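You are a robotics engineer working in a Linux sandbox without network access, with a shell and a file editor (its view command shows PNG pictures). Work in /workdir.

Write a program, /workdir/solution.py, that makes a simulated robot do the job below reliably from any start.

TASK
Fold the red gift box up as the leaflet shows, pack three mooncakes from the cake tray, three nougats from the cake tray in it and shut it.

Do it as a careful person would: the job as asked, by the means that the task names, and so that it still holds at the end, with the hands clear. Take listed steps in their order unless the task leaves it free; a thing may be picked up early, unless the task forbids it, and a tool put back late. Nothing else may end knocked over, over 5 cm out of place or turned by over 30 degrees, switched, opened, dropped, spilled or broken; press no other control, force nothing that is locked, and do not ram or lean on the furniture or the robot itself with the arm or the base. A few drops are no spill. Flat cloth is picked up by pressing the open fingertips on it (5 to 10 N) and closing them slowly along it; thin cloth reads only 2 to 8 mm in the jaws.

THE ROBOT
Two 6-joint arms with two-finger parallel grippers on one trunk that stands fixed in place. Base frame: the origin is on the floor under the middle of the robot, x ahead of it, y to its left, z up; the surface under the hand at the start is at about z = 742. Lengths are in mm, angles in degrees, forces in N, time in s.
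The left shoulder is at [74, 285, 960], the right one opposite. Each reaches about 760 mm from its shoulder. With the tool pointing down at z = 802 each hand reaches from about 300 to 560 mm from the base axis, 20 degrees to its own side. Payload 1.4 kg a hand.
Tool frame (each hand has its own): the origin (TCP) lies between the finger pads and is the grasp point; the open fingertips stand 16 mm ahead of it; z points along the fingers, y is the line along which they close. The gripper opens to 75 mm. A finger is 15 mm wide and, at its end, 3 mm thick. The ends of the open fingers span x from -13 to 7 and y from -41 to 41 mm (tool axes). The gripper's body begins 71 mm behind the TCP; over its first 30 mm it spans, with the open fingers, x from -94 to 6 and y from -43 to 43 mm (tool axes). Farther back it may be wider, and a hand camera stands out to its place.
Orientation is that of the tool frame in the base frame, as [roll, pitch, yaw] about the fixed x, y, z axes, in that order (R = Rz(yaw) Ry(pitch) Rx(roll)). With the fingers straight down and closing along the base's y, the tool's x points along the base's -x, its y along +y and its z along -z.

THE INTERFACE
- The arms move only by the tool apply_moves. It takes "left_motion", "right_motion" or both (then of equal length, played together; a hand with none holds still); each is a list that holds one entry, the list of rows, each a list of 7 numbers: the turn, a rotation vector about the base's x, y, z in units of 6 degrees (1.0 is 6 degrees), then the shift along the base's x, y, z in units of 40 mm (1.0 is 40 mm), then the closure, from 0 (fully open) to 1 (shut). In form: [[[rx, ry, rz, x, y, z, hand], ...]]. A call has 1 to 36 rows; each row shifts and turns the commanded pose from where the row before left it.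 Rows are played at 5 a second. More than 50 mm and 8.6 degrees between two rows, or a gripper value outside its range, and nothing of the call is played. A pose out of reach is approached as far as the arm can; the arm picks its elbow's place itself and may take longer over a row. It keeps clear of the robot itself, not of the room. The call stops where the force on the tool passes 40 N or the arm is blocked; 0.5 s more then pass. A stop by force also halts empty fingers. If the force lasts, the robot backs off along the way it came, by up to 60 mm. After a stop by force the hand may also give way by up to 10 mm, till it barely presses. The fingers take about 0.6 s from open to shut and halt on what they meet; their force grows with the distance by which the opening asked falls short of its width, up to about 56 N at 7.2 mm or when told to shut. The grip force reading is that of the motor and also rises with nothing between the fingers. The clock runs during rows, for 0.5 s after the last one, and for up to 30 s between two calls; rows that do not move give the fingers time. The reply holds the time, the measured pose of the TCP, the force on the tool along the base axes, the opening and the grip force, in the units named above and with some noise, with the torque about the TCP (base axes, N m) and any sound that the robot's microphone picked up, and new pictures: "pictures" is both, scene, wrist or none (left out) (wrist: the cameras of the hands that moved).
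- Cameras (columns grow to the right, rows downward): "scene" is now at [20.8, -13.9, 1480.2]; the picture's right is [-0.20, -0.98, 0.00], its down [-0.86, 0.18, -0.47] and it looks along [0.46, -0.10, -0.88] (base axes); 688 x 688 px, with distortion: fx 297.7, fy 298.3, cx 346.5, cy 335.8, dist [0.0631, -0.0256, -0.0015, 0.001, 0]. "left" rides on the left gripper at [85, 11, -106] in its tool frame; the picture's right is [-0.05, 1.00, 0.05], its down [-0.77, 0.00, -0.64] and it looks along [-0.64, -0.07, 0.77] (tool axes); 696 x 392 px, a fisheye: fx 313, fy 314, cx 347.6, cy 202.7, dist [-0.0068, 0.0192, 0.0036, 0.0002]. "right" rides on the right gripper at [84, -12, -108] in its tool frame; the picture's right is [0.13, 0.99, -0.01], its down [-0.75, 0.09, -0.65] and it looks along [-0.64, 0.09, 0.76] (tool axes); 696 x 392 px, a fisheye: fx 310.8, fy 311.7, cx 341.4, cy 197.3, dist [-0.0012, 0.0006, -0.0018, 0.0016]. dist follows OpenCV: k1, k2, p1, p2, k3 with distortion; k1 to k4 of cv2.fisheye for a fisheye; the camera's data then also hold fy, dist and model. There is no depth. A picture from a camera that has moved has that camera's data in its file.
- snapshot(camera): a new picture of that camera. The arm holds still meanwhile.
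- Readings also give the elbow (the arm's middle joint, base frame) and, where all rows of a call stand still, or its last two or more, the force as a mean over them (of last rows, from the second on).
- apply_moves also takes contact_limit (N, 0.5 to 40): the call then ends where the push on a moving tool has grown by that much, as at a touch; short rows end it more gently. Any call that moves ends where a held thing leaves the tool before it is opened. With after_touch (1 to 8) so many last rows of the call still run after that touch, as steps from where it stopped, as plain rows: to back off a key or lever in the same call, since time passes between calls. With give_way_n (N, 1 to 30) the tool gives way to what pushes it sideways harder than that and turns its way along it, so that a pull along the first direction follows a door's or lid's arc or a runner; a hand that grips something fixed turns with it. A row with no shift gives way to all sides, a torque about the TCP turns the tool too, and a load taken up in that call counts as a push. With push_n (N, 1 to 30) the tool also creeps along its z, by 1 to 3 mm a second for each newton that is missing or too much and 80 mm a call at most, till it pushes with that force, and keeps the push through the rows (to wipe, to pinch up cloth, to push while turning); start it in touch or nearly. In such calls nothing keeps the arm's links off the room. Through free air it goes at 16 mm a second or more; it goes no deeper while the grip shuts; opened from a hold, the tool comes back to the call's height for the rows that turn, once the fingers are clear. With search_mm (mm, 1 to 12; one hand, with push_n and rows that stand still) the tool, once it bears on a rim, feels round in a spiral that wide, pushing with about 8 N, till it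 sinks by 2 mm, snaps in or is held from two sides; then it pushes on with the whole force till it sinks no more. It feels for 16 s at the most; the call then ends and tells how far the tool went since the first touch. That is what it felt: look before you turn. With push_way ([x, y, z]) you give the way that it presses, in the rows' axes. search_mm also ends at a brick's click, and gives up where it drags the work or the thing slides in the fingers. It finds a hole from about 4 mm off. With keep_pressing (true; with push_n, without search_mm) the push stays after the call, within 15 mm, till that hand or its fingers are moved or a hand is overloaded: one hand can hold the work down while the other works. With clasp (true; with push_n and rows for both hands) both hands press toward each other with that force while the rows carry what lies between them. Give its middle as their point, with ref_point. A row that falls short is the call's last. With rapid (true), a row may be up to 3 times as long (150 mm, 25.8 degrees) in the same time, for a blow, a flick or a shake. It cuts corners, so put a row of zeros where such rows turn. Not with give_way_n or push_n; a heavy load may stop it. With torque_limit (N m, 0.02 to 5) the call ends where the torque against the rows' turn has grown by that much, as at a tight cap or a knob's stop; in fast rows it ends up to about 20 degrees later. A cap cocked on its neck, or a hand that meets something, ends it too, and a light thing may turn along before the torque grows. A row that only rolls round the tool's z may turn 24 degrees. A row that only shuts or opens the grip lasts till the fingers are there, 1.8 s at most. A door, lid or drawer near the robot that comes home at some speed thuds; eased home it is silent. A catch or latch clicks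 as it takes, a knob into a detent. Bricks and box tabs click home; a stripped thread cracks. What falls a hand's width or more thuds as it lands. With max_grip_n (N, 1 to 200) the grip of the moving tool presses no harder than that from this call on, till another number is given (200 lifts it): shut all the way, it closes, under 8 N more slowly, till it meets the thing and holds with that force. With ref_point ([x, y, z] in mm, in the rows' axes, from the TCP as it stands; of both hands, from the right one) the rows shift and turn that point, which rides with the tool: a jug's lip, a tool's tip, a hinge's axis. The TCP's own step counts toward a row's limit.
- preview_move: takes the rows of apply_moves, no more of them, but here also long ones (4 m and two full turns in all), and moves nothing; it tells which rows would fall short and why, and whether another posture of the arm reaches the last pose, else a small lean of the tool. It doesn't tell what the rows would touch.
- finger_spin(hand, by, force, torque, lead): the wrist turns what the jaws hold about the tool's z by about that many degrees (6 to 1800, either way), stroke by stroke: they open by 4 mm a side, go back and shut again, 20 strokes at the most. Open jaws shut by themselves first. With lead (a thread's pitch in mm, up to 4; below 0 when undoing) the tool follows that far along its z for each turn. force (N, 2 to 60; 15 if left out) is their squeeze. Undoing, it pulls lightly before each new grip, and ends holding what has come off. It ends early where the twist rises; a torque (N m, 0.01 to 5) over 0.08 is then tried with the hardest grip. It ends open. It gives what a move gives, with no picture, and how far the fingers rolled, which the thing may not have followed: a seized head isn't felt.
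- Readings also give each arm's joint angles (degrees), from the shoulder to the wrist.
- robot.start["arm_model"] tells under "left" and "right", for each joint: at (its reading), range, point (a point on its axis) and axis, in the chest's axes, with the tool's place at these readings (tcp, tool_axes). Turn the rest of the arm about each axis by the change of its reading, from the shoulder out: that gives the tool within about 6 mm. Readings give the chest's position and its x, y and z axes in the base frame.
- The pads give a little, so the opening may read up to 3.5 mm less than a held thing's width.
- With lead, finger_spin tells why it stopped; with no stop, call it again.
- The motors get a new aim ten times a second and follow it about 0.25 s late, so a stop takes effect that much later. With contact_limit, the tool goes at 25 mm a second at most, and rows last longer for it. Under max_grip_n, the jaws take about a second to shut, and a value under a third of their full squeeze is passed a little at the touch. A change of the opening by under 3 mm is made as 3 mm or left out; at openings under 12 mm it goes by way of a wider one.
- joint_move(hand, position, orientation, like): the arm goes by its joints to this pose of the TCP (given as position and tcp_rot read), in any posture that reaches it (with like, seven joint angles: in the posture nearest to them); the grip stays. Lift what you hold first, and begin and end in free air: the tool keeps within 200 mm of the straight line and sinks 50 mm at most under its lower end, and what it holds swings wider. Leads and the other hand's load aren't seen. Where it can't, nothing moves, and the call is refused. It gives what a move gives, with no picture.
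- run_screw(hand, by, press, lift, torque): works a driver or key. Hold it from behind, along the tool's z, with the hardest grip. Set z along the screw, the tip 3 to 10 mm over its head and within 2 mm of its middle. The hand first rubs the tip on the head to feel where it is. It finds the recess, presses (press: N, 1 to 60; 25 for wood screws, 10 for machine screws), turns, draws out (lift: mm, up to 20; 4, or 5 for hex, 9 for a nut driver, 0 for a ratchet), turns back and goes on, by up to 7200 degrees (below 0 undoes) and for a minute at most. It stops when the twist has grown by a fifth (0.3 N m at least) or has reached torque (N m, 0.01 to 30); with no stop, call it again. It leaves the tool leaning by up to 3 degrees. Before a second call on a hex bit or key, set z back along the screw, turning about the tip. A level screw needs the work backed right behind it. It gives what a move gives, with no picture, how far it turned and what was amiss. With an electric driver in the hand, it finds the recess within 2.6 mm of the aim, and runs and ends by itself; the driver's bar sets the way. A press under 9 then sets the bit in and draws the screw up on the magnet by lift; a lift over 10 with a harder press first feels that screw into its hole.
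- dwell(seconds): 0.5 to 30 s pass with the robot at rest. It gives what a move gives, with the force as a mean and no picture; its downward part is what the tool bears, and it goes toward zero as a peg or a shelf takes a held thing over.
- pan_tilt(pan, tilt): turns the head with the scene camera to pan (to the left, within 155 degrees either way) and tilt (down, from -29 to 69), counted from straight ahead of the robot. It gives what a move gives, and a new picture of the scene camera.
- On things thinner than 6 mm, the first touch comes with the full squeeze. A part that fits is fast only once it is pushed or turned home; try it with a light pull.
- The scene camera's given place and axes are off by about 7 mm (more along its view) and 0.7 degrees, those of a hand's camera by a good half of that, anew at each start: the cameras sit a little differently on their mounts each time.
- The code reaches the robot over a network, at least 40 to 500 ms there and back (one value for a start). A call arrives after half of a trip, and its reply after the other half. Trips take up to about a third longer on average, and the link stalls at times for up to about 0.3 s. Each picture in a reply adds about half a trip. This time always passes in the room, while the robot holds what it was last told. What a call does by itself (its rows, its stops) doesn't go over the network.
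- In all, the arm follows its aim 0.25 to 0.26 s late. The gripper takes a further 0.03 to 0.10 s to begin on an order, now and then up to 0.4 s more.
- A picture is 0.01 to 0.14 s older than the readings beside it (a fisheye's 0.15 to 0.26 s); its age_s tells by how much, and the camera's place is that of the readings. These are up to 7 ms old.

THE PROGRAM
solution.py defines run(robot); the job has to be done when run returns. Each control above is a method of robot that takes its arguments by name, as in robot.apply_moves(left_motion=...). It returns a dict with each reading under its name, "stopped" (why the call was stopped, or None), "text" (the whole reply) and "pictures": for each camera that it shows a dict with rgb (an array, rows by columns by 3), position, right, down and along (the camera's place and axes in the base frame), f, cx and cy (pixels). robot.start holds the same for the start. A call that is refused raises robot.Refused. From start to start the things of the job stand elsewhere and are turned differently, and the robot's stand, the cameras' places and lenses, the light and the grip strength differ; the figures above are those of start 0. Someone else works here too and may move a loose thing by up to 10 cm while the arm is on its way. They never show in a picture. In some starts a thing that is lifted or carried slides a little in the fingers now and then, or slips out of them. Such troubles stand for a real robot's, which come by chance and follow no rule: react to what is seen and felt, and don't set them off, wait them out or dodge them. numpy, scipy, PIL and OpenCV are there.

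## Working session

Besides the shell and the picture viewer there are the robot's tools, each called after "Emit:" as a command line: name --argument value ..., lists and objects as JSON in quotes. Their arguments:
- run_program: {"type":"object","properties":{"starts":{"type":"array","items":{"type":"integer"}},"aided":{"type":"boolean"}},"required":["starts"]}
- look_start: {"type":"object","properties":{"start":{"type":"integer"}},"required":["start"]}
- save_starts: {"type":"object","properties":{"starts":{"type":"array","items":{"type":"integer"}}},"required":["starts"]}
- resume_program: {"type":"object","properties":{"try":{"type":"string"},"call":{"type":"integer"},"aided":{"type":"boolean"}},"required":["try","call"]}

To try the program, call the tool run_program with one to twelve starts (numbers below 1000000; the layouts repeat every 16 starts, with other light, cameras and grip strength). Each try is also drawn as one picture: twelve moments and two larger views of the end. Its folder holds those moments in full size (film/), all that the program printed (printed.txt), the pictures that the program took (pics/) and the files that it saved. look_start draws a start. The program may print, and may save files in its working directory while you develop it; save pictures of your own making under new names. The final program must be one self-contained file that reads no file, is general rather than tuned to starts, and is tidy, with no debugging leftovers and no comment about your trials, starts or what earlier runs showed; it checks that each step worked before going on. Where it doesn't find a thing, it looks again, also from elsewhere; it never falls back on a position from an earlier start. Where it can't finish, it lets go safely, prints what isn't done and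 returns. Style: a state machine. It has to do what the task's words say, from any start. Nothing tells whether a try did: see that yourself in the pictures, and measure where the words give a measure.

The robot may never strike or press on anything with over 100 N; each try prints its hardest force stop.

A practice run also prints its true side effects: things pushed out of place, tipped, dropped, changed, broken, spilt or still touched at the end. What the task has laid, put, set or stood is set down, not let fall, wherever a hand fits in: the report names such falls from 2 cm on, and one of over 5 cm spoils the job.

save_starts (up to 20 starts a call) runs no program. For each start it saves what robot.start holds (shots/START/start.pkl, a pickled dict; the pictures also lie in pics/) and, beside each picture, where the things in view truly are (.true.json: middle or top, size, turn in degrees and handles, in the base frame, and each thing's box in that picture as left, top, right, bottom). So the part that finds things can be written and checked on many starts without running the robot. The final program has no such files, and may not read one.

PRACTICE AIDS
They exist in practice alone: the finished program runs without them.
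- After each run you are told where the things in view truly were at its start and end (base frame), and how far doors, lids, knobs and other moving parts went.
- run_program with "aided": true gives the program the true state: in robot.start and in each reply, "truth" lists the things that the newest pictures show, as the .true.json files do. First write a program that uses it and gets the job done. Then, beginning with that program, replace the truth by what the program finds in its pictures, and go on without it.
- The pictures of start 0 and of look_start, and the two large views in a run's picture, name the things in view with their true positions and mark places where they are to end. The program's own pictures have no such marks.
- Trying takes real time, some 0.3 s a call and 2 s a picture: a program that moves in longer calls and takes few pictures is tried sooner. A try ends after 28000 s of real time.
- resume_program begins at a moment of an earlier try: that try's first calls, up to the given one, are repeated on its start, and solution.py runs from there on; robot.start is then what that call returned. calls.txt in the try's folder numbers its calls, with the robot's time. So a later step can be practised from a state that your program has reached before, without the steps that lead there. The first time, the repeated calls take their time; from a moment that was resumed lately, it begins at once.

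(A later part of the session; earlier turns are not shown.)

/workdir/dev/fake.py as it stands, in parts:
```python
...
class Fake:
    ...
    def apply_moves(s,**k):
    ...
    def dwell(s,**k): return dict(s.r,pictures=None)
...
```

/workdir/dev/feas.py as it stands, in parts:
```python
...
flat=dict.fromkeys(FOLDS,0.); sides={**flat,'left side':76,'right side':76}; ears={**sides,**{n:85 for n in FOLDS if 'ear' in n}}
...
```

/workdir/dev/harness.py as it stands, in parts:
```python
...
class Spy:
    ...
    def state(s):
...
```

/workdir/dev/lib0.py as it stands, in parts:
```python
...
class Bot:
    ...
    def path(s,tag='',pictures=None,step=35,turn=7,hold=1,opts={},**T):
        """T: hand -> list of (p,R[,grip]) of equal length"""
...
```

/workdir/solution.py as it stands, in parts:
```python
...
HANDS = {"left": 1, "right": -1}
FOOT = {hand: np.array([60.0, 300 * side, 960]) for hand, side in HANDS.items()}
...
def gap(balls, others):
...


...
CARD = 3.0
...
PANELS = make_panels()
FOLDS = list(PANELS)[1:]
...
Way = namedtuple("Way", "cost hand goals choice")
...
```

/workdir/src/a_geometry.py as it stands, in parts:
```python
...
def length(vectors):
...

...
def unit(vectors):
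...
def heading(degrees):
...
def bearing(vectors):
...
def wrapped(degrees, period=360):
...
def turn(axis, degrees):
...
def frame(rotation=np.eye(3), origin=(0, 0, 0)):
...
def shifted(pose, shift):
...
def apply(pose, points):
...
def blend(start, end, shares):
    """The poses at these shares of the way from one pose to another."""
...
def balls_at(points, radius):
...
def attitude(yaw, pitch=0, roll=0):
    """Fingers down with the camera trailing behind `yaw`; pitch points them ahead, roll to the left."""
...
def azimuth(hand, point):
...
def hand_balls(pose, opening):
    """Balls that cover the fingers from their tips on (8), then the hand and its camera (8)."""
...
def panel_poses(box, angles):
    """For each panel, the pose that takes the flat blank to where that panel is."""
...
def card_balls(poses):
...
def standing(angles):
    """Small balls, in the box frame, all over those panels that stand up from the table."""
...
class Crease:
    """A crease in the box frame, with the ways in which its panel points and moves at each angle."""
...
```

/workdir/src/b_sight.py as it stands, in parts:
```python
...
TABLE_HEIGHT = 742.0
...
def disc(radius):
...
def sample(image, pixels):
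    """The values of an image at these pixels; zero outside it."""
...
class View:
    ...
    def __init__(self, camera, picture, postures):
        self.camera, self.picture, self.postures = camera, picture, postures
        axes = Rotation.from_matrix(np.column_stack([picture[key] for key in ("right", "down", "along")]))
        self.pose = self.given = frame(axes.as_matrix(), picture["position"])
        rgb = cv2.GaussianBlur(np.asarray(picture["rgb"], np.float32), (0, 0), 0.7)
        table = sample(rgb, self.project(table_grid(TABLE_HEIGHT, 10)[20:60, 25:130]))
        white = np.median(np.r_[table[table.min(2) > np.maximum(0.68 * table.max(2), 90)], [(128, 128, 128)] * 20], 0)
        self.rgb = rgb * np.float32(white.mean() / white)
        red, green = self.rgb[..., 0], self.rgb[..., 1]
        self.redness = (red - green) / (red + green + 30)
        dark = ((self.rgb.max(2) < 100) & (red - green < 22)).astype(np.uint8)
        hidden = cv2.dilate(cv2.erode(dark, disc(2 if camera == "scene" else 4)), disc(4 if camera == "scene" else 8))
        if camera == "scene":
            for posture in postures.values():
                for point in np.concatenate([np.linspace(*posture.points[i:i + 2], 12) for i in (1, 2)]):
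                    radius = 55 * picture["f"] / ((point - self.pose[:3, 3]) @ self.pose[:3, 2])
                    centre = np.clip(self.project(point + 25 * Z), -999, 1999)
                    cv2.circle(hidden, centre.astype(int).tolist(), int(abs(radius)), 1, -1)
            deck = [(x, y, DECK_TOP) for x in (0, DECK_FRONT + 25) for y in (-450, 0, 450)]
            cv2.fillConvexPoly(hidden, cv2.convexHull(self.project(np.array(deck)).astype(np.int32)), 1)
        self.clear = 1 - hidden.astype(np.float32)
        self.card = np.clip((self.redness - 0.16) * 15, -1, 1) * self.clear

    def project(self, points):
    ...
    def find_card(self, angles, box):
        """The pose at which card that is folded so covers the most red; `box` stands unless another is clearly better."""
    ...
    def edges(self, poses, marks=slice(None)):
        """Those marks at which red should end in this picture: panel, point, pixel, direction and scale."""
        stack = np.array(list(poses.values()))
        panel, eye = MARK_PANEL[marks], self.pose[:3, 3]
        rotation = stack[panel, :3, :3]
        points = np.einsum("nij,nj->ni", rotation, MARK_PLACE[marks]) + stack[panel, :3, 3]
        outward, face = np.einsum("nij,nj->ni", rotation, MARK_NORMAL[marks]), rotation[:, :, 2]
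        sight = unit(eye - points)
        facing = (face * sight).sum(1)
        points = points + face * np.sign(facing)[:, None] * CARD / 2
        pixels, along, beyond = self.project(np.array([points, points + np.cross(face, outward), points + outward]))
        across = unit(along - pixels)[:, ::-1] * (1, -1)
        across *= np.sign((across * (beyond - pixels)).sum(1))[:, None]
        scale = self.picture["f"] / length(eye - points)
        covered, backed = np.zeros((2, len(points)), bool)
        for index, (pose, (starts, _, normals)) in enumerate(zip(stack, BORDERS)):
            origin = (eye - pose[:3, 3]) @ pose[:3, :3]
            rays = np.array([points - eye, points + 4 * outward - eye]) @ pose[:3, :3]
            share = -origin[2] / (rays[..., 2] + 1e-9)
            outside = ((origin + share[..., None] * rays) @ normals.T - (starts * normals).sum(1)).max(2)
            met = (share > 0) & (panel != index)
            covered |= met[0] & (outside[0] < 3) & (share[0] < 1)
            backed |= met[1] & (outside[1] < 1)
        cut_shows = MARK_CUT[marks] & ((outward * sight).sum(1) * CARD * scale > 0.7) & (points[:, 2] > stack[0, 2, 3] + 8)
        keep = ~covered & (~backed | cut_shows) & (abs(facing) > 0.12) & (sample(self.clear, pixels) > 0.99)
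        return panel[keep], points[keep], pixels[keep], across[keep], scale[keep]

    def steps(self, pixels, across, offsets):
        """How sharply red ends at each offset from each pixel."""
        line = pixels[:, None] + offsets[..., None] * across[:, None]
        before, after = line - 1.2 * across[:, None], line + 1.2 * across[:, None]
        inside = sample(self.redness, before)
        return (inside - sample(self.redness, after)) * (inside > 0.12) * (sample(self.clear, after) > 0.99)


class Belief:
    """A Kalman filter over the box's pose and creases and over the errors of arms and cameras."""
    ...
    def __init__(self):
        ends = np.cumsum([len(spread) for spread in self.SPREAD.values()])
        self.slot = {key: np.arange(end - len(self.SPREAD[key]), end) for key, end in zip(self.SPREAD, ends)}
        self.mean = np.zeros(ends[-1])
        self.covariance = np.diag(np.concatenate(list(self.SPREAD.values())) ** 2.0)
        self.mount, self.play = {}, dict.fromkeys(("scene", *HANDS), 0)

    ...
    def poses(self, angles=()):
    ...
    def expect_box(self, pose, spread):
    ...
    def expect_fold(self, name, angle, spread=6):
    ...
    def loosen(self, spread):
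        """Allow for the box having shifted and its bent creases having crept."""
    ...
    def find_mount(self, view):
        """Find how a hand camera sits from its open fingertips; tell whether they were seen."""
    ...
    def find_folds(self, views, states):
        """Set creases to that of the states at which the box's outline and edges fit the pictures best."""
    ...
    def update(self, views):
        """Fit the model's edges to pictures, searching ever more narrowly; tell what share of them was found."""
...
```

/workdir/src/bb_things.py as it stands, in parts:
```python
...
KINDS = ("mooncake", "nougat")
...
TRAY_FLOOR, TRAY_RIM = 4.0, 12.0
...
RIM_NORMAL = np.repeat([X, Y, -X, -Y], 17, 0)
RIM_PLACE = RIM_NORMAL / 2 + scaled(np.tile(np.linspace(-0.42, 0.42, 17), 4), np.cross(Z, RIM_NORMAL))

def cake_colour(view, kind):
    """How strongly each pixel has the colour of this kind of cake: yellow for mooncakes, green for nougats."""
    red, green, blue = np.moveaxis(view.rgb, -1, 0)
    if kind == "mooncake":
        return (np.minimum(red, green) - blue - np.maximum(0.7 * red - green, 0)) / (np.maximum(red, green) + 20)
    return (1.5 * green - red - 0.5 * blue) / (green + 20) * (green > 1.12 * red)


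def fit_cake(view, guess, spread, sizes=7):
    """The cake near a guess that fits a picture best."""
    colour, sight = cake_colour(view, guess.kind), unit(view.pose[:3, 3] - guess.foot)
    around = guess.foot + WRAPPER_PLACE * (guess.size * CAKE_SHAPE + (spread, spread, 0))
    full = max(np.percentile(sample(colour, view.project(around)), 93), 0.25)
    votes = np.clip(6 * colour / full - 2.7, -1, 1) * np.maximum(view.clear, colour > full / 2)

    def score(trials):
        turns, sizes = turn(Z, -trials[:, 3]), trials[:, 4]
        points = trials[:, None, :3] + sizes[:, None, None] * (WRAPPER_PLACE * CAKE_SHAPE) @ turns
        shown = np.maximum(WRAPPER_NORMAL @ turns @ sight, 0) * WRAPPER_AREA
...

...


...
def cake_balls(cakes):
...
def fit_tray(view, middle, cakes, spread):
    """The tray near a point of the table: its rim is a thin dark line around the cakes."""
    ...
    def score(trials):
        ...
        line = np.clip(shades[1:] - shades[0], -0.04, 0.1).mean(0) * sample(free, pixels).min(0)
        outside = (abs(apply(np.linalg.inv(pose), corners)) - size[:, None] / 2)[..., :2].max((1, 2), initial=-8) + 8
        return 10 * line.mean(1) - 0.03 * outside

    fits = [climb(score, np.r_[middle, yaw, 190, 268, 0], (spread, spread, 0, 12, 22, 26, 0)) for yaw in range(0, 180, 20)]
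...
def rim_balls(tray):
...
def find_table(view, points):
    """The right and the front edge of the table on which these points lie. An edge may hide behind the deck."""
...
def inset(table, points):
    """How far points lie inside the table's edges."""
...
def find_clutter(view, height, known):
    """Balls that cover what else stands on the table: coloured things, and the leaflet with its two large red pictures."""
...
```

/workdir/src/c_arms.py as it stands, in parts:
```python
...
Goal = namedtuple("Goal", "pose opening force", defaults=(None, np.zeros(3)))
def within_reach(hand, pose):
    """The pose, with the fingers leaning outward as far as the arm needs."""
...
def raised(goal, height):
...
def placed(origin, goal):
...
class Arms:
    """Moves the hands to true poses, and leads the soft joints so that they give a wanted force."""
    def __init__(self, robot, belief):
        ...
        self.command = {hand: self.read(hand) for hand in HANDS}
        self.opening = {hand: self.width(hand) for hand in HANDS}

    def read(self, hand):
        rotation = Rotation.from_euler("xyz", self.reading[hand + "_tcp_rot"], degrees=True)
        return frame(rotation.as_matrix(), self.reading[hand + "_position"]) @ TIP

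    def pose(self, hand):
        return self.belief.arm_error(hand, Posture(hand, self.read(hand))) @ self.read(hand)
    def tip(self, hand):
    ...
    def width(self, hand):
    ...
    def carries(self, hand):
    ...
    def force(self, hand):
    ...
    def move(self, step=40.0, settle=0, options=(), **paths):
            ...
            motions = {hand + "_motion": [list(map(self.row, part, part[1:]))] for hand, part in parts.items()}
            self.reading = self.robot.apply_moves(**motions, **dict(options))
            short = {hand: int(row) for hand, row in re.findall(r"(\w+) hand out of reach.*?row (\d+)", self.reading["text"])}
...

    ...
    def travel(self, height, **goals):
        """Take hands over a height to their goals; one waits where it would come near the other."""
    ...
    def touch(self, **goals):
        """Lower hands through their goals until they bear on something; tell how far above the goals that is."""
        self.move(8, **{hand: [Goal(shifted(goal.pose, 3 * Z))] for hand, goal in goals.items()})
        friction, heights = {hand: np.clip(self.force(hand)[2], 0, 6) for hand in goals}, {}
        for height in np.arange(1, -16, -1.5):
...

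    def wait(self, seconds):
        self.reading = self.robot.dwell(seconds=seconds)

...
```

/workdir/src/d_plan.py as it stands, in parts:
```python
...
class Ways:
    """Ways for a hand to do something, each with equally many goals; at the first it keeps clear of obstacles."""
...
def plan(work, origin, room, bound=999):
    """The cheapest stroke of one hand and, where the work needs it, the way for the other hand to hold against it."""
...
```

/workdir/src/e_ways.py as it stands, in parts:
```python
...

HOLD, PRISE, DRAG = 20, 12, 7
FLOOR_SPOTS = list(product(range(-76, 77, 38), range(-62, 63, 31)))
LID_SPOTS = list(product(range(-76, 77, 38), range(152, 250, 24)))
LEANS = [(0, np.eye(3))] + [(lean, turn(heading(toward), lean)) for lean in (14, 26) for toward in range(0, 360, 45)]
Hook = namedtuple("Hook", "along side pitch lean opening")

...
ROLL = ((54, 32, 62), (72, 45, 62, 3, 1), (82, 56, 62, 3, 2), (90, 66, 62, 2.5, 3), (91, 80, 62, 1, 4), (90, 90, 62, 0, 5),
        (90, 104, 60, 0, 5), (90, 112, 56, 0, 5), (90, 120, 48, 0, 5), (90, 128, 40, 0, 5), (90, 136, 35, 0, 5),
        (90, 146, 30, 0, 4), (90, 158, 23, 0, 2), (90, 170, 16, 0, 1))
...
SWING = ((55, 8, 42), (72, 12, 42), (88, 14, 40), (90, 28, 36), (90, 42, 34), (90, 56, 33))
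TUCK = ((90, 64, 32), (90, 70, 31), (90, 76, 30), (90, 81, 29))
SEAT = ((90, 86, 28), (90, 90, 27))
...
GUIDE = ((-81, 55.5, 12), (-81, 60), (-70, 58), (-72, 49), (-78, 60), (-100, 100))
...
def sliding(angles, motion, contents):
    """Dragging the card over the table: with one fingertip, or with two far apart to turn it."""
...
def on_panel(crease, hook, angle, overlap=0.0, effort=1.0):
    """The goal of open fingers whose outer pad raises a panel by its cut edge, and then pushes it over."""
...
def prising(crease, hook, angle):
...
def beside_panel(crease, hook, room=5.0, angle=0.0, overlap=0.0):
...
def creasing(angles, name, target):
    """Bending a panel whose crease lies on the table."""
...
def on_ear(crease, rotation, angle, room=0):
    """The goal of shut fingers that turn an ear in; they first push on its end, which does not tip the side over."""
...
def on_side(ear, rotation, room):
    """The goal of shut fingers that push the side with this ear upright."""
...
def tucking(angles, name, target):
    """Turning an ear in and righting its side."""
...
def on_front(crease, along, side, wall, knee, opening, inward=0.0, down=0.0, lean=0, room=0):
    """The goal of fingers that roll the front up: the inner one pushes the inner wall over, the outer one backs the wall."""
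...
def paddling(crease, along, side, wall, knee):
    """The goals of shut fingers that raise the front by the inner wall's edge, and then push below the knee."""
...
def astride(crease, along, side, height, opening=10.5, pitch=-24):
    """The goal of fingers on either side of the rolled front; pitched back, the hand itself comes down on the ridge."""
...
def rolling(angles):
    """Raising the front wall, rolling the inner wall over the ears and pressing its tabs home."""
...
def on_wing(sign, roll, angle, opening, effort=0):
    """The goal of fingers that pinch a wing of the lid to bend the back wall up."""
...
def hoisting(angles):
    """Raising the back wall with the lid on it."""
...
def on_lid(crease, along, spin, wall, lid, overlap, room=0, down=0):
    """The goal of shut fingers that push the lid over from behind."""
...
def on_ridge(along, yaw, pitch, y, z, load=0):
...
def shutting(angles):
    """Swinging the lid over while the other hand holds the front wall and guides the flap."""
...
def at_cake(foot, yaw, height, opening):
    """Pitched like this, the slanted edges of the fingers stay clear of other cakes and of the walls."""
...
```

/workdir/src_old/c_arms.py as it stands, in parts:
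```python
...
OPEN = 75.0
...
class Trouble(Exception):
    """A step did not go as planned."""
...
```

```bash
cd /workdir && python - <<'E'
s=open('src/b_sight.py').read()
s=s.replace('''        red, green = self.rgb[..., 0], self.rgb[..., 1]
        self.redness = (red - green) / (red + green + 30)
''','''        red, green, blue = np.moveaxis(self.rgb, -1, 0)
        self.redness = (red - green) / (red + green + 30)
        self.colours = {  # mooncakes are wrapped in yellow and nougats in green
            "mooncake": (np.minimum(red, green) - blue - np.maximum(0.7 * red - green, 0)) / (np.maximum(red, green) + 20),
            "nougat": (1.5 * green - red - 0.5 * blue) / (green + 20) * (green > 1.12 * red),
        }
''')
s=s.replace('''        self.card = np.clip((self.redness - 0.16) * 15, -1, 1) * self.clear
''','''        cakes = cv2.erode(np.uint8(np.maximum(*self.colours.values()) > 0.3), disc(1))
        self.bare = self.clear * (1 - cv2.dilate(cakes, disc(3 if camera == "scene" else 12)))
        self.card = np.clip((self.redness - 0.16) * 15, -1, 1) * self.bare
''')
s=s.replace("(sample(self.clear, pixels) > 0.99)","(sample(self.bare, pixels) > 0.99)").replace("(sample(self.clear, after) > 0.99)","(sample(self.bare, after) > 0.99)")
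s=s.replace('''        self.mean = np.zeros(ends[-1])
''','''        self.mean = np.zeros(ends[-1])
        self.mean[2] = TABLE_HEIGHT
''')
open('src/b_sight.py','w').write(s)
s=open('src/bb_things.py').read()
s=s.replace(s[s.index('def cake_colour'):s.index('def fit_cake')],'')
s=s.replace('cake_colour(view, guess.kind)','view.colours[guess.kind]').replace('cake_colour(view, kind)','view.colours[kind]')
s=s.replace('''        outside = (abs(apply(np.linalg.inv(pose), corners)) - size[:, None] / 2)[..., :2].max((1, 2), initial=-8) + 8
        return 10 * line.mean(1) - 0.03 * outside
''','''        outside = (abs(apply(np.linalg.inv(pose), corners)) - size[:, None] / 2)[..., :2].max(2) + 8
        return 10 * line.mean(1) - 0.002 * np.clip(outside, 0, 10).sum(1)
''')
open('src/bb_things.py','w').write(s)
s=open('src/c_arms.py').read()
s=s.replace('''        self.move(8, **{hand: [Goal(shifted(goal.pose, 3 * Z))] for hand, goal in goals.items()})
''','''        self.move(20, **{hand: [Goal(shifted(goal.pose, height * Z)) for height in (15, 8, 3)] for hand, goal in goals.items()})
''')
open('src/c_arms.py','w').write(s)
E
cat > src/f_worker.py <<'E'

# ---------------------------------------------------------------- working at the table

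AWAY = {hand: frame(attitude(75 * side, 15), (130, 620 * side, 1000)) for hand, side in HANDS.items()}
WORKPLACE = np.array([405, 0])  # where both hands reach best
ELBOW_ROOM = 225  # to either side of it


class Worker:
    """Keeps track of what is on the table, moves it about, and teams the hands up on the box."""

    def __init__(self, robot):
        self.robot, self.belief = robot, Belief()
        self.arms = Arms(robot, self.belief)
        self.table = self.tray = self.actor = self.holder = self.hold = None
        self.clutter, self.cakes, self.packed = NOTHING, [], []

    @property
    def level(self):
        return self.belief.box[2, 3] - CARD / 2

    @property
    def headroom(self):
        return self.level + standing(self.belief.angles)[:, 2].max(initial=40) + 25

    @property
    def room(self):
        return Room(self.table, np.r_[self.clutter, rim_balls(self.tray), cake_balls(self.cakes)])

    @property
    def room_for_tray(self):
        return Room(self.table, np.r_[self.clutter, card_balls(self.belief.poses())])

    @property
    def server(self):
        """The hand on the tray's side of the box."""
        return "left" if self.tray.pose[1, 3] > self.belief.box[1, 3] else "right"

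    def go(self, height, **poses):
        """Take hands over a height to these poses; they open unless they carry a cake."""
        self.arms.travel(height, **{hand: Goal(within_reach(hand, pose), 0 if self.arms.carries(hand) else OPEN)
                                    for hand, pose in poses.items()})

    def look(self, camera):
        return self.belief.place(self.arms.view(camera))

    def overview(self, attempt):
        """A picture of the whole table; each attempt turns the head another way."""
        self.go(max(self.headroom, 900), **AWAY)
        self.robot.pan_tilt(pan=(20, 0, -20)[attempt % 3], tilt=62)
        return self.locate()

    def locate(self):
        """A picture of the scene, by which the box is found again if it has gone elsewhere."""
        view, box = self.look("scene"), self.belief.box
        pose = view.find_card(self.belief.angles, box)
        if pose is not box:
            self.belief.expect_box(pose, 15)
        return view

    def calibrate(self):
        """Learn the errors of the arms from looks at the flat box in different postures."""
        for hand in HANDS:
            foot = np.r_[FOOT[hand][:2], self.level]
            for reach, spin, height in ((380, 0, 190), (480, -70, 110), (480, 70, 110), (500, 0, 70)):
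                line = self.belief.box[:3, 3] - foot
                place = foot + min(length(line), reach) * unit(line) - 60 * heading(bearing(line) + spin) + height * Z
                self.go(0, **{**AWAY, hand: frame(attitude(bearing(line) + spin), place)})
                view = self.arms.view(hand)
                if hand in self.belief.mount or self.belief.find_mount(view):
                    self.belief.update([view, self.locate()])
            if hand not in self.belief.mount:
                raise Trouble("a hand's camera does not show its fingertips")

    def survey(self, name="floor", *choices):
        """Look where the box is, from beside one of its panels, and which of each choice of states it is in."""
        belief = self.belief
        x, y, _ = apply(belief.poses()[name], PANELS[name].corners.mean(0))
        x, z = max(x - 90, 290), max(self.level + 160, self.headroom)
        self.go(self.headroom, **{hand: frame(attitude(-25 * side, 10), (x, side * np.clip(side * y + 160, -60, 520), z))
                                  for hand, side in HANDS.items()})
        views = [self.locate(), *map(self.look, HANDS)]
        belief.loosen(5)
        doubt = belief.covariance
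        for states in choices:
            belief.update(views)
            belief.covariance = doubt
            belief.find_folds(views, states)
        if belief.update(views) < 0.5:
            belief.loosen(20)
            raise Trouble("the box does not look as expected")

    def glance(self, *hands):
        """Check with the hands' cameras that the box is where it was, and learn how the hands stand to it."""
        views, belief = list(map(self.look, hands)), self.belief
        before = belief.mean.copy(), belief.covariance.copy()
        belief.loosen(2)
        if belief.update(views) < 0.5:
            belief.mean, belief.covariance = before
            raise Trouble("the box is not where it was")
        return views

    def see_cakes(self, view):
        """Note the loose cakes that a picture shows; those that it cannot show are taken to be where they were."""
        packed = [apply(self.belief.box, cake.foot) for cake in self.packed]
        hidden = [cake for cake in self.cakes if sample(view.clear, view.project(cake_balls([cake])[:, :3])).mean() < 0.8]
        self.cakes = []
        for cake in find_cakes(view, self.level + TRAY_FLOOR) + hidden:
            if all(length(cake.foot - foot) > 36 for foot in packed + [known.foot for known in self.cakes]):
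                self.cakes.append(cake)

    def see_tray(self, view):
        """Find the tray and its cakes in a picture: where it was, among the cakes, or else farther off."""
        self.see_cakes(view)
        middles = [np.median([cake.foot for cake in self.cakes], 0)] if self.cakes else []
        middles = [self.tray.pose[:3, 3]] + middles if self.tray else middles
        for spread, middle in product((40, 120), middles):
            tray = fit_tray(view, np.r_[middle[:2], self.level], self.cakes, spread)
            if tray.match > 0.3:
                self.tray = tray
                return
        raise Trouble("the tray is not in sight")

    def view_from_above(self, point):
        hand = self.server
        aim = azimuth(hand, point)
        self.go(self.headroom, **{hand: frame(attitude(aim), np.r_[point[:2], self.level + 150] - 70 * heading(aim))})
        return self.look(hand)

    def move(self, step, settle=0, options=(), **paths):
        """Move hands through goals of the box frame."""
        self.arms.move(step, settle, options, **{hand: [placed(self.belief.box, goal) for goal in goals]
                                                 for hand, goals in paths.items()})

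    def touch(self, **goals):
        return self.arms.touch(**{hand: placed(self.belief.box, goal) for hand, goal in goals.items()})

    def at_rest(self, hand):
        """The goal, in the box frame, at which a hand stays where it is without pushing."""
        return Goal(np.linalg.inv(self.belief.box) @ self.arms.pose(hand))

    def lift(self, *hands):
        self.move(10, **{hand: [raised(self.at_rest(hand), height) for height in (0, 20)] for hand in hands})

    def hover(self, ways):
        """Bring the hands over their first goals for a last look."""
        goals = {hand: Goal(*way.goals[0][:2]) for hand, way in ways.items()}
        self.arms.travel(self.headroom, **{hand: placed(self.belief.box, raised(goal, max(70 - goal.pose[2, 3], 15)))
                                           for hand, goal in goals.items()})
        self.glance(*ways)

    def fits(self, target, room):
        """Whether the box can slide straight to a pose and stand there safely."""
        card = card_balls(panel_poses(np.eye(4), self.belief.angles))[:, :3]
        gaps = gap(balls_at(apply(blend(self.belief.box, target, np.linspace(0, 1, 6)), card), CARD), room.obstacles)
        return gaps.min() > min(gaps[0] - 2, 15) and inset(room.table, apply(target, [(0, 0, 0), (0, 150, 0)])).min() > 70

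    def better_place(self, works):
        """A pose that suits these pieces of work so much better that the box is worth sliding there, and how to slide it."""
        box, room = self.belief.box, self.room
        yaw = bearing(box[:, 0])
        turns = {0, *(spin for spin in np.array([-15, 0, 15]) - wrapped(yaw, 180) if abs(spin) > 6)}
        targets = [(0, box)]
        for x, y, spin in product(range(320, 500, 20), range(-150, 271, 30), turns):
            target = frame(turn(Z, yaw + spin), (x, y, box[2, 3]))
            effort = 20 + 0.08 * length(apply(target, (0, 30, 0))[:2] - WORKPLACE) + 15 * bool(spin) + 0.2 * abs(spin)
            targets.append((effort, target))
        best, choice = 250, None
        for cost, target in sorted(targets, key=lambda option: option[0]):
            for work in works:
                cost += plan(work, target, room, best - cost).cost if cost < best - 1 else 0
            if cost < best - 3 and target is box:
                best, choice = cost, (box, None)
            elif cost < best - 3 and self.fits(target, room):
                ways = plan(sliding(self.belief.angles, np.linalg.inv(box) @ target, cake_balls(self.packed)), box, room).ways
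                if not ways:  # turn it only once it is there
                    target = frame(box[:3, :3], target[:3, 3])
                    if length(target[:3, 3] - box[:3, 3]) > 40 and self.fits(target, room):
                        ways = plan(sliding(self.belief.angles, np.linalg.inv(box) @ target, cake_balls(self.packed)), box, room).ways
                if ways:
                    best, choice = cost, (target, ways)
        if not choice:
            raise Trouble("there is no place where the hands have room for this")
        return choice

    def slide(self, target, ways):
        self.hover(ways)
        paths, heights = {}, self.touch(**{hand: way.goals[0] for hand, way in ways.items()})
        for hand, way in ways.items():
            pull = 3 * unit(way.goals[-1].pose[:3, 3] - way.goals[0].pose[:3, 3])
            paths[hand] = [raised(goal, heights[hand])._replace(force=goal.force + pull * (number > 0))
                           for number, goal in enumerate(way.goals)]
        self.move(12, **paths)
        lags = {hand: (path[-1].pose - self.at_rest(hand).pose)[:3, 3] * (1, 1, 0) for hand, path in paths.items()}
        self.move(12, **{hand: [path[-1]._replace(pose=shifted(path[-1].pose, lags[hand]))] for hand, path in paths.items()})
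        self.lift(*ways)
        self.belief.expect_box(target, 10)
        self.survey()

    def make_room(self, *works):
        """Slide the box until it stands well for these pieces of work."""
        for _ in range(3):
            target, ways = self.better_place(works)
            if not ways:
                break
            self.slide(target, ways)

    def team_up(self, work, *later):
        """Hold the box down with one hand and bring the other over the start of its stroke; tell what they chose."""
        self.make_room(work, *later)
        ways = plan(work, self.belief.box, self.room).ways
        if not ways:
            raise Trouble("the hands have no room to work together")
        self.hover(ways)
        self.actor, self.holder = ways
        press = ways[self.holder].goals[0]
        self.hold = raised(press, self.touch(**{self.holder: press})[self.holder])
        self.move(5, **{self.holder: [self.hold]})
        return [way.choice for way in ways.values()]

    def stroke(self, goals, step=8):
        """Move the working hand while the holding hand takes up its push."""
        braces = [self.hold._replace(force=self.hold.force - goal.force * (0.55, 0.55, 0)) for goal in goals]
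        try:
            self.move(step, **{self.actor: goals, self.holder: braces})
        except Trouble as trouble:
            if "held thing" not in str(trouble):  # card that gives way between the fingers is reported so
                raise

    def prise(self, crease, hook):
        """Press a pad against the cut edge of a flat panel, and lift that by friction until it stays ajar."""
        height = self.touch(**{self.actor: beside_panel(crease, hook)})[self.actor]
        goals = [raised(prising(crease, hook, angle), height) for angle in np.r_[-1:7, 8:16:2, 16:41:4]]
        for part in (goals[:8], goals[8:]):
            self.stroke(part, 45)
            if (part[-1].pose - self.at_rest(self.actor).pose)[:3, 3] @ crease.flat > 26:
                raise Trouble("the fingertip slipped off the card's edge")
        self.stroke([on_panel(crease, hook, 36, 0, 0), beside_panel(crease, hook, 14, 25)], 20)

    def bend(self, name, target, seconds=8):
        """Bend a panel up from the table to an angle, and keep it there for its crease to set."""
        hook, _ = self.team_up(creasing(self.belief.angles, name, target))
        crease, start = Crease(self.belief.angles, name), self.belief.angles[name]
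        if start < 16:
            self.prise(crease, hook)
            start = 10
        self.stroke([beside_panel(crease, hook, 10, start, 8)], 10)
        goals = [on_panel(crease, hook, angle, 9) for angle in np.linspace(start + 2, target, 13)]
        self.stroke(goals, 12)
        self.belief.expect_fold(name, SET * target)
        self.arms.wait(seconds)
        back = [on_panel(crease, hook, angle, 9, 0) for angle in np.linspace(target - 10, 0.5 * target, 6)]
        self.stroke(back + [raised(back[-1], 25)], 12)
        self.lift(self.holder)

    def drag_tray(self, place):
        """Pinch the tray's rim and draw it over the table to a place."""
        arms, hand, tray = self.arms, self.server, self.tray
        shift = (place - tray.pose[:3, 3]) * (1, 1, 0)
        ways = plan(Work(Ways(rim_grips(tray, shift), cake_balls(self.cakes), [hand])), np.eye(4), self.room_for_hand).ways
        if not ways:
            raise Trouble("the tray's rim is out of reach")
        arms.travel(self.headroom, **{hand: raised(ways[hand].goals[0], 90)._replace(opening=OPEN)})
        self.see_tray(self.look(hand))
        if length(self.tray.pose[:3, 3] - tray.pose[:3, 3]) > 25:
            raise Trouble("the tray is not where it was")
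        grip = on_rim(self.tray, *ways[hand].choice)
        arms.move(25, 1, **{hand: [raised(grip, 30)]})
        pose = raised(grip, arms.touch(**{hand: grip})[hand] + 1.5).pose
        arms.move(10, 5, dict(max_grip_n=25), **{hand: [Goal(pose), Goal(pose, 0)]})
        arms.move(12, 2, **{hand: [Goal(shifted(pose, share * shift + 2 * Z), 0, 1.5 * unit(shift)) for share in np.linspace(0, 1, 6)]})
        end = arms.pose(hand)
        arms.move(10, 3, dict(max_grip_n=200), **{hand: [Goal(end), Goal(end, 22)]})
        self.lift(hand)
        self.tray = self.tray._replace(pose=shifted(self.tray.pose, (end - pose)[:3, 3] * (1, 1, 0)))

    @property
    def room_for_hand(self):
        card = card_balls(self.belief.poses())
        return Room(self.table, np.r_[self.clutter, card[card[:, 2] > self.level + 10]])

    def let_go(self):
        """Ease off, open the fingers a little unless they carry a cake, and lift them."""
        hands = [hand for hand in HANDS if not self.arms.carries(hand)]
        goals = {hand: [self.at_rest(hand)._replace(opening=max(self.arms.opening[hand], 22))] for hand in hands}
        self.move(12, 2, dict(max_grip_n=200), **goals)
        self.lift(*hands)

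E
cat > src/g_job.py <<'E'

# ---------------------------------------------------------------- the job

SIDES = [name for name in FOLDS if name.endswith("side")]
EARS = sorted((name for name in FOLDS if name.endswith("ear")), key=lambda name: "front" in name)
LID_PANELS = {"left lid wing": (93, 87), "right lid wing": (93, 87), "lid flap": (83, 76)}  # wanted and least angle at rest
ROWS = {"mooncake": 38, "nougat": -27}
PER_KIND = 3
CAKE_GRIP = 4
GRIP_HEIGHT = 5


def any_angle(name):
    return [{name: angle} for angle in range(0, 130, 3)]


def front(wall, knee):
    top = max(0.4 * knee, knee - 115)
    return {"front wall": wall, "wall top": top, "inner wall": knee - top}


FRONTS = [front(wall, knee) for wall in (0, 4, *range(10, 91, 8)) for knee in (*range(0, 50, 5), *range(50, 180, 15))]
LIDS = [{"back wall": wall, "lid": lid} for wall in range(0, 91, 8) for lid in range(0, 91, 6) if lid < wall + 40]


class Job(Worker):
    """The states of the job. Each first checks whether its aim is met, works on it if not, and names the next state."""

    def __init__(self, robot):
        super().__init__(robot)
        self.state = self.interrupted = "find box"
        self.visits = Counter()
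        self.home = self.carried = None
        self.latched = False

    def find_box(self):
        if self.belief.update([self.overview(self.visits[self.state])]) < 0.5:
            self.belief.loosen(20)
            raise Trouble("the flat box is not in sight")
        self.calibrate()
        return "find tray"

    def find_tray(self):
        view = self.overview(self.visits[self.state])
        self.see_tray(view)
        self.table = find_table(view, np.array([self.tray.pose[:3, 3], self.belief.box[:3, 3]]))
        self.clutter = find_clutter(view, self.level, np.r_[card_balls(self.belief.poses()), cake_balls(self.cakes)])
        return "clear tray"

    def clear_tray(self):
        place = parking(self.tray, self.server, self.room_for_tray)
        if length(place - self.tray.pose[:3, 3]) < 25 or self.visits[self.state] > 3:
            return "raise sides"
        self.see_tray(self.view_from_above(self.tray.pose[:3, 3]))
        start = self.tray.pose[:3, 3]
        self.drag_tray(place)
        self.home = start if self.home is None else self.home
        self.see_tray(self.view_from_above(self.tray.pose[:3, 3]))
        return "clear tray"

    def raise_sides(self):
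        names = [name for name in SIDES if self.belief.angles[name] < 68]
        if not names:
            return "tuck ears"
        self.bend(names[0], 140)
        self.survey(names[0], any_angle(names[0]))
        return "raise sides"

    def tuck_ears(self, target=138):
        names = [name for name in EARS if self.belief.angles[name] < 72]
        if not names:
            return "bend knee"
        name = names[0]
        rotation, _ = self.team_up(tucking(self.belief.angles, name, target))
        crease, start = Crease(self.belief.angles, name), self.belief.angles[name]
        self.stroke([on_ear(crease, rotation, start, 9)], 15)
        for angles in np.linspace(start, target, 15).reshape(3, -1):
            self.stroke([on_ear(crease, rotation, angle) for angle in angles], 12)
        self.belief.expect_fold(name, SET * target + 4)
        self.arms.wait(6)
        self.stroke([raised(on_ear(crease, rotation, target - 25, 1), height) for height in (0, 45)]
                    + [raised(on_side(crease, rotation, 28), height) for height in (35, 0)], 15)
        self.stroke([on_side(crease, rotation, 0)])
        self.stroke([raised(on_side(crease, rotation, 16), height) for height in (0, 35)], 15)
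        self.lift(self.holder)
        self.survey(name, any_angle(name))
        return "tuck ears"

    def bend_knee(self):
        """The two creases between the front wall and the inner wall only bend while the wall still lies flat."""
        angles = self.belief.angles
        if angles["wall top"] + angles["inner wall"] > 22:
            return "roll front"
        for name, angle in front(0, 0).items():
            self.belief.expect_fold(name, angle, 3)
        self.bend("inner wall", 54 + 8 * self.visits[self.state], 1)
        for name, angle in front(2, 33).items():
            self.belief.expect_fold(name, angle)
        self.survey("front wall", FRONTS)
        return "bend knee"

    def roll_front(self):
        if self.latched:
            return "crease lid"
        arms, angles = self.arms, self.belief.angles
        wall, knee = angles["front wall"], angles["wall top"] + angles["inner wall"]
        place, _ = self.team_up(rolling(angles))
        if wall < 40:
            goals = paddling(*place, wall, knee)
            self.stroke(goals, 12)
            arms.wait(6)
            self.stroke([Goal(shifted(goals[-1].pose, 60 * place[0].flat + height * Z)) for height in (0, 40)], 15)
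            wall, knee = ROLL[0][:2]
        if knee < 150:
            self.stroke([on_front(*place, wall, knee, 62, room=12)], 15)
            for stage in (stage for stage in ROLL if sum(stage[:2]) >= wall + knee):
                self.stroke([on_front(*place, *stage)], 10)
                for _ in range(8):  # the ears slowly give way under the inner wall
                    if arms.force(self.actor)[2] > 22:
                        arms.wait(3)
        for stage in ((25, 12, 0), (25, 12, -12), (25, 12), (25,)):
            self.stroke([astride(*place, *stage)], 10)
        for height in range(20, -14, -2):
            if "click" in arms.heard or arms.force(self.actor)[2] > 32:
                break
            self.stroke([astride(*place, height)], 10)
        arms.wait(2)
        self.latched = "click" in arms.heard
        end = self.at_rest(self.actor)._replace(opening=30)
        self.stroke([end, end, raised(end, 60)], 20)
        self.lift(self.holder)
        for name in [*SIDES, *EARS[2:], *front(0, 0)]:
            self.belief.expect_fold(name, 89, 2)
        self.survey("front wall", *[] if self.latched else [FRONTS])
        return "roll front"

    def crease_lid(self):
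        """The wings and the flap are creased while the table still backs the lid."""
        names = [name for name, (_, least) in LID_PANELS.items() if self.belief.angles[name] < least]
        if not names:
            return "raise back"
        name, angle = names[0], self.belief.angles[names[0]]
        wanted = LID_PANELS[name][0]
        self.bend(name, min((wanted + (wanted - angle) * (angle > 65)) / SET, 172))
        self.survey(name, any_angle(name))
        return "crease lid"

    def raise_back(self):
        angles = self.belief.angles
        if angles["back wall"] > 16:
            return "find cakes"
        grip, _ = self.team_up(hoisting(angles), shutting({**angles, "back wall": 27}))
        self.stroke([on_wing(*grip, angles["back wall"], 40)])
        self.move(10, 5, dict(max_grip_n=15), **{self.actor: [on_wing(*grip, angles["back wall"], 0)]})
        for angle in range(10, 71, 15):
            self.stroke([on_wing(*grip, angle, 0, 1)])
        self.belief.expect_fold("back wall", 27)
        self.arms.wait(6)
        self.stroke([on_wing(*grip, 55, 0, 0.5), on_wing(*grip, 34, 0)])
        end = on_wing(*grip, 34, 40)
        self.move(10, 3, dict(max_grip_n=200), **{self.actor: [end]})
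        self.stroke([Goal(shifted(end.pose, (0, -25, 50)))], 20)
        self.lift(self.holder)
        self.survey("back wall", LIDS)
        return "raise back"

    def missing(self):
        return [kind for kind in KINDS if sum(cake.kind == kind for cake in self.packed) < PER_KIND]

    def find_cakes(self):
        self.make_room(shutting(self.belief.angles), packing(self.belief.box, self.server))
        self.see_tray(self.overview(self.visits[self.state]))
        if not any(cake.kind in self.missing() for cake in self.cakes):
            raise Trouble("no more cakes are in sight")
        return "take cake"

    def take_cake(self):
        arms, hand = self.arms, self.server
        if not self.missing():
            return "shut lid"
        feet = [cake.foot for cake in self.cakes if cake.kind in self.missing()]
        if feet:
            self.see_cakes(self.view_from_above(np.mean(feet, 0)))
        grips = list(cake_grips(self.cakes, self.missing(), self.tray, self.belief.box, hand))
        ways = grips and plan(Work(Ways(grips, hands=[hand])), np.eye(4), self.room_for_hand).ways
        if not ways:
            return "find cakes"
        cake, yaw = ways[hand].choice
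        arms.travel(self.level + 90, **{hand: at_cake(cake.foot, yaw, 50, OPEN)})
        seen = fit_cake(self.look(hand), cake, 20)
        if seen.match < 0.5 or abs(wrapped(seen.yaw - yaw, 90)) > 20:
            return "find cakes"
        at = partial(at_cake, seen.foot, yaw + wrapped(seen.yaw - yaw, 90))
        arms.move(15, 1, **{hand: [at(30, seen.size + 15)]})
        height = arms.touch(**{hand: at(3, None)})[hand] + 1.5 + GRIP_HEIGHT
        arms.move(10, 6, dict(max_grip_n=CAKE_GRIP), **{hand: [at(height, None), at(height, None), at(height, 0)]})
        if abs(arms.width(hand) - seen.size) > 7:
            arms.move(10, 3, **{hand: [at(height, seen.size + 15)]})
            raise Trouble("the fingers did not close on the cake")
        self.carried = seen._replace(size=arms.width(hand) + 1)
        self.cakes = [known for known in self.cakes if known is not cake]
        arms.move(12, **{hand: [at(height + 32, 0)]})
        return "place cake"

    def place_cake(self):
        arms, hand, cake = self.arms, self.server, self.carried
        if not arms.carries(hand):
            return "find cakes"
        ahead = np.sign(self.belief.box[0, 0]) * X
        place = cell(cake.kind, (1 - sum(known.kind == cake.kind for known in self.packed)) * (cake.size + 3) * ahead[0])
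        over = placed(self.belief.box, at_cake(place, bearing(ahead), 70, 0))
        track = balls_at(np.linspace(arms.tip(hand), over.pose[:3, 3], 12), 75)
        card = card_balls(self.belief.poses())
        beneath = gap((card * (1, 1, 0, 1))[:, None], track * (1, 1, 0, 1)) < 0
        arms.travel(card[beneath, 2].max() + 20, **{hand: over})
        view, = self.glance(hand)
        held = fit_cake(self.belief.place(view), cake._replace(foot=arms.tip(hand) - GRIP_HEIGHT * Z), 12, 0.5)
        if held.match < 0.3 or not arms.carries(hand):
            raise Trouble("the cake has slipped")
        offset = (held.foot - arms.tip(hand)) @ self.belief.box[:3, 0] * X
        self.move(10, 1, **{hand: [at_cake(place - offset - back * ahead, bearing(ahead), GRIP_HEIGHT + height, 0)
                                   for back, height in ((6, 55), (6, 12), (6, 4), (0, 3), (0, 0.5))]})
        end = self.at_rest(hand)._replace(opening=arms.width(hand) + 8)
        self.move(8, 3, **{hand: [end]})
        self.move(15, **{hand: [raised(end, 70)]})
        seen = fit_cake(self.look(hand), cake._replace(foot=apply(self.belief.box, place)), 20, 0.5)
        foot = apply(np.linalg.inv(self.belief.box), seen.foot)
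        if seen.match < 0.35 or length(foot - place) > 14 or abs(foot[0]) + seen.size / 2 > 89:
            return "find cakes"
        self.packed.append(seen._replace(foot=foot, yaw=0))
        return "take cake"

    def shut_lid(self):
        wall, lid = self.belief.angles["back wall"], self.belief.angles["lid"]
        if wall + lid > 173:
            return "clear box"
        place, guide = self.team_up(shutting(self.belief.angles))
        guides = [on_ridge(*guide, *stage) for stage in GUIDE]
        self.stroke([on_lid(*place, wall, lid, *stage) for stage in ((0, 12), (40, 8), (40,))], 15)
        for stage in SWING:
            self.stroke([on_lid(*place, *stage)], 15)
        self.arms.wait(4)
        self.move(6, 1, **{self.holder: [self.at_rest(self.holder), *guides[1:4]]})
        for stage in TUCK:
            self.move(8, **{self.actor: [on_lid(*place, *stage)]})
        self.move(10, **{self.holder: guides[4:]})
        for stage in (*SEAT, *((*SEAT[-1], 0, down) for down in (2, 5, 10))):
            self.move(8, 3, **{self.actor: [on_lid(*place, *stage)]})
        self.move(10, **{self.actor: [on_lid(*place, *SEAT[-1], room) for room in (1, 30)]})
        self.arms.wait(3)
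        for name in LIDS[0]:
            self.belief.expect_fold(name, 88)
        self.belief.find_folds([self.look("scene")], LIDS)
        self.survey("floor", LIDS)
        return "shut lid"

    def clear_box(self):
        """Push the box out of the way by which the tray goes back."""
        if self.home is None:
            return "done"
        self.see_tray(self.overview(self.visits[self.state]))
        lane = np.concatenate([rim_balls(self.tray)[::2] + np.r_[share * (self.home - self.tray.pose[:3, 3]), 0]
                               for share in np.linspace(0, 1, 8)])
        card = card_balls(self.belief.poses())
        if gap(card, lane) > 12:
            return "return tray"
        box, options = self.belief.box, []
        for normal, distance in product((X, Y, -X, -Y), range(20, 361, 20)):
            target = box @ frame(origin=distance * normal)
            moved = card + np.r_[(target - box)[:3, 3], 0]
            if self.fits(target, self.room) and inset(self.table, moved[:, :3]).min() > -20:
                options += shoves(normal, distance, 0.1 * distance + 5 * max(30 - gap(moved, lane), 0))
        ways = options and plan(Work(Ways(options)), box, self.room).ways
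        if not ways:
            raise Trouble("the box cannot be pushed clear of the tray's place")
        (hand, way), = ways.items()
        self.hover(ways)
        self.move(15, **{hand: way.goals[:1]})
        self.move(10, 1, **{hand: way.goals[1:]})
        self.belief.expect_box(box @ frame(origin=way.choice), 10)
        self.survey()
        return "clear box"

    def return_tray(self):
        self.see_tray(self.view_from_above(self.tray.pose[:3, 3]))
        if length(self.home - self.tray.pose[:3, 3]) < 25:
            return "done"
        self.drag_tray(self.home)
        return "return tray"

    def recover(self):
        """After a trouble: let go, look at the box afresh, and take up the state that was interrupted."""
        self.let_go()
        if len(self.belief.mount) == len(HANDS):
            doubtful = {"raise sides": map(any_angle, SIDES), "tuck ears": map(any_angle, EARS), "bend knee": [FRONTS],
                        "roll front": [FRONTS] * (not self.latched), "crease lid": map(any_angle, LID_PANELS),
                        "raise back": [LIDS], "shut lid": [LIDS]}
            self.survey("floor", *doubtful.get(self.interrupted, []))
        return "place cake" if any(map(self.arms.carries, HANDS)) else self.interrupted

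    def step(self):
        """Run the present state once."""
        self.visits[self.state] += 1
        if self.visits[self.state] > STATES[self.state].visits:
            self.state = "stuck"
            return
        if self.state != "recover":
            self.interrupted = self.state
        try:
            self.state = STATES[self.state].act(self)
        except (Trouble, self.robot.Refused) as trouble:
            print(f"{self.state}: {trouble}")
            self.state = "recover"


State = namedtuple("State", "act visits")
STATES = {
    "find box": State(Job.find_box, 4),
    "find tray": State(Job.find_tray, 4),
    "clear tray": State(Job.clear_tray, 5),
    "raise sides": State(Job.raise_sides, 8),
    "tuck ears": State(Job.tuck_ears, 10),
    "bend knee": State(Job.bend_knee, 5),
    "roll front": State(Job.roll_front, 5),
    "crease lid": State(Job.crease_lid, 10),
    "raise back": State(Job.raise_back, 5),
    "find cakes": State(Job.find_cakes, 9),
    "take cake": State(Job.take_cake, 16),
    "place cake": State(Job.place_cake, 16),
    "shut lid": State(Job.shut_lid, 5),
    "clear box": State(Job.clear_box, 6),
    "return tray": State(Job.return_tray, 6),
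    "recover": State(Job.recover, 16),
}


def run(robot):
    job = Job(robot)
    while job.state in STATES:
        job.step()
    job.go(max(job.headroom, 900), **AWAY)
    print(job.state)
E
python - <<'E'
s=open('/workdir/src/e_ways.py').read()
s=s.replace('HOLD, PRISE, DRAG = 20, 12, 7\n','HOLD, PRISE, DRAG = 20, 12, 7\nSET = 0.595  # the share of a bend that a crease keeps\n')
s=s.rstrip()+'''


def cell(kind, x):
    return np.array([x, ROWS[kind], CARD / 2])


def packing(box, hand):
    """Reaching all the places of the cakes."""
    goals = [at_cake(cell(kind, x), 180 * (box[0, 0] < 0), 70, 0) for kind in KINDS for x in (-55, 55)]
    return Work(Ways([Way(0, None, goals + [raised(goal, -62) for goal in goals])], hands=[hand]))


def shoves(normal, distance, cost):
    """The ways to push the shut box along one of its axes with both open fingertips, and to draw them back."""
    wall = -(abs(normal) @ (103, 88, 0) + 4) * normal + 22 * Z
    return [Way(cost, distance * normal, [Goal(frame(attitude(bearing(normal) + yaw, pitch), wall + ahead * normal), 72, push * normal)
                                          for ahead, push in ((-14, 0), (distance / 2, 1), (distance, 1), (distance - 14, 0))])
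            for yaw, pitch in ((0, 42), (180, -8))]


# ---------------------------------------------------------------- what a hand does at the tray

def on_rim(tray, number, yaw, pitch):
    point = RIM_PLACE[number] * tray.size - 3 * RIM_NORMAL[number] + (TRAY_FLOOR + 1) * Z
    return Goal(tray.pose @ frame(attitude(bearing(RIM_NORMAL[number]) + yaw, pitch), point), 34)


def rim_grips(tray, shift):
    """The ways to move the tray by its rim; it swings least when drawn in line with its middle."""
    for grip in product(range(len(RIM_PLACE)), (90, -90), (0, 15, 30)):
        start = on_rim(tray, *grip)
        lever = start.pose[:3, 3] - tray.pose[:3, 3]
        cost = 0.3 * abs(np.cross(lever, unit(shift))[2]) + 10 * (lever @ shift < 0) + 0.3 * grip[2]
        yield Way(cost, grip, [start._replace(pose=shifted(start.pose, share * shift)) for share in (0, 0.5, 1)])


def parking(tray, hand, room):
    """The nearest place for the tray that leaves room for folding and keeps its cakes within reach."""
    middle, rim = tray.pose[:3, 3], rim_balls(tray)[::2]
    shifts = np.array(list(product(range(-200, 161, 10), range(0, 361, 10), [0]))) * (1, HANDS[hand], 1)
    points = rim[:, :3] + shifts[:, None]
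    costs = (0.3 * length(shifts) + np.maximum(ELBOW_ROOM - (HANDS[hand] * points[..., 1]).min(1), 0)
             + np.maximum(abs(length((middle + shifts - FOOT[hand])[:, :2]) - 380) - 50, 0))
    for number in np.argsort(costs):
        gaps = gap(balls_at(rim[:, :3] + np.linspace(0, shifts[number], 8)[:, None], 5), room.obstacles)
        if gaps.min() > min(gaps[0] - 4, 10) and inset(room.table, points[number]).min() >= min(inset(room.table, rim[:, :3]).min(), -15):
            return middle + shifts[number]


def cake_grips(cakes, kinds, tray, box, hand):
    """The ways to take a cake of these kinds, the cheaper the more room the fingers have; one astray in the box comes first."""
    for cake in (cake for cake in cakes if cake.kind in kinds):
        around = np.r_[rim_balls(tray), cake_balls([known for known in cakes if known is not cake])]
        for yaw in cake.yaw + np.arange(0, 360, 90):
            goals = [at_cake(cake.foot, yaw, height, cake.size + 15) for height in (2, 50)]
            room = gap(hand_balls(*goals[0][:2])[:2], around)
            cost = 2 * max(15 - room, 0) + 0.05 * abs(wrapped(yaw - azimuth(hand, cake.foot)))
            yield Way(cost + 100 * (length(cake.foot - box[:3, 3]) > 110), (cake, yaw), goals)

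'''
s=s.replace('Hook = namedtuple','ROWS = {"mooncake": 38, "nougat": -27}\nELBOW_ROOM = 225  # what folding needs to either side of the robot\'s middle\nHook = namedtuple')
open('/workdir/src/e_ways.py','w').write(s)
s=open('/workdir/src/g_job.py').read().replace('ROWS = {"mooncake": 38, "nougat": -27}\n','');open('/workdir/src/g_job.py','w').write(s)
s=open('/workdir/src/f_worker.py').read().replace('ELBOW_ROOM = 225  # to either side of it\n','');open('/workdir/src/f_worker.py','w').write(s)
s=open('/workdir/src/c_arms.py').read()
s=s.replace('''        self.opening = {hand: self.width(hand) for hand in HANDS}
''','''        self.opening = {hand: self.width(hand) for hand in HANDS}
        self.heard = ""

    def note(self, reading):
        self.reading = reading
        self.heard += "".join(re.findall(r"heard:.*", reading["text"]))
''').replace('self.reading = self.robot.apply_moves(**motions, **dict(options))','self.note(self.robot.apply_moves(**motions, **dict(options)))').replace('self.reading = self.robot.dwell(seconds=seconds)','self.note(self.robot.dwell(seconds=seconds))')
open('/workdir/src/c_arms.py','w').write(s)
E
grep -h "heard" runs/*/log.txt | grep -o 'heard:[^=]*' | cut -c1-40 | sort | uniq -c
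```

```text
      1 heard: click, click iw
```

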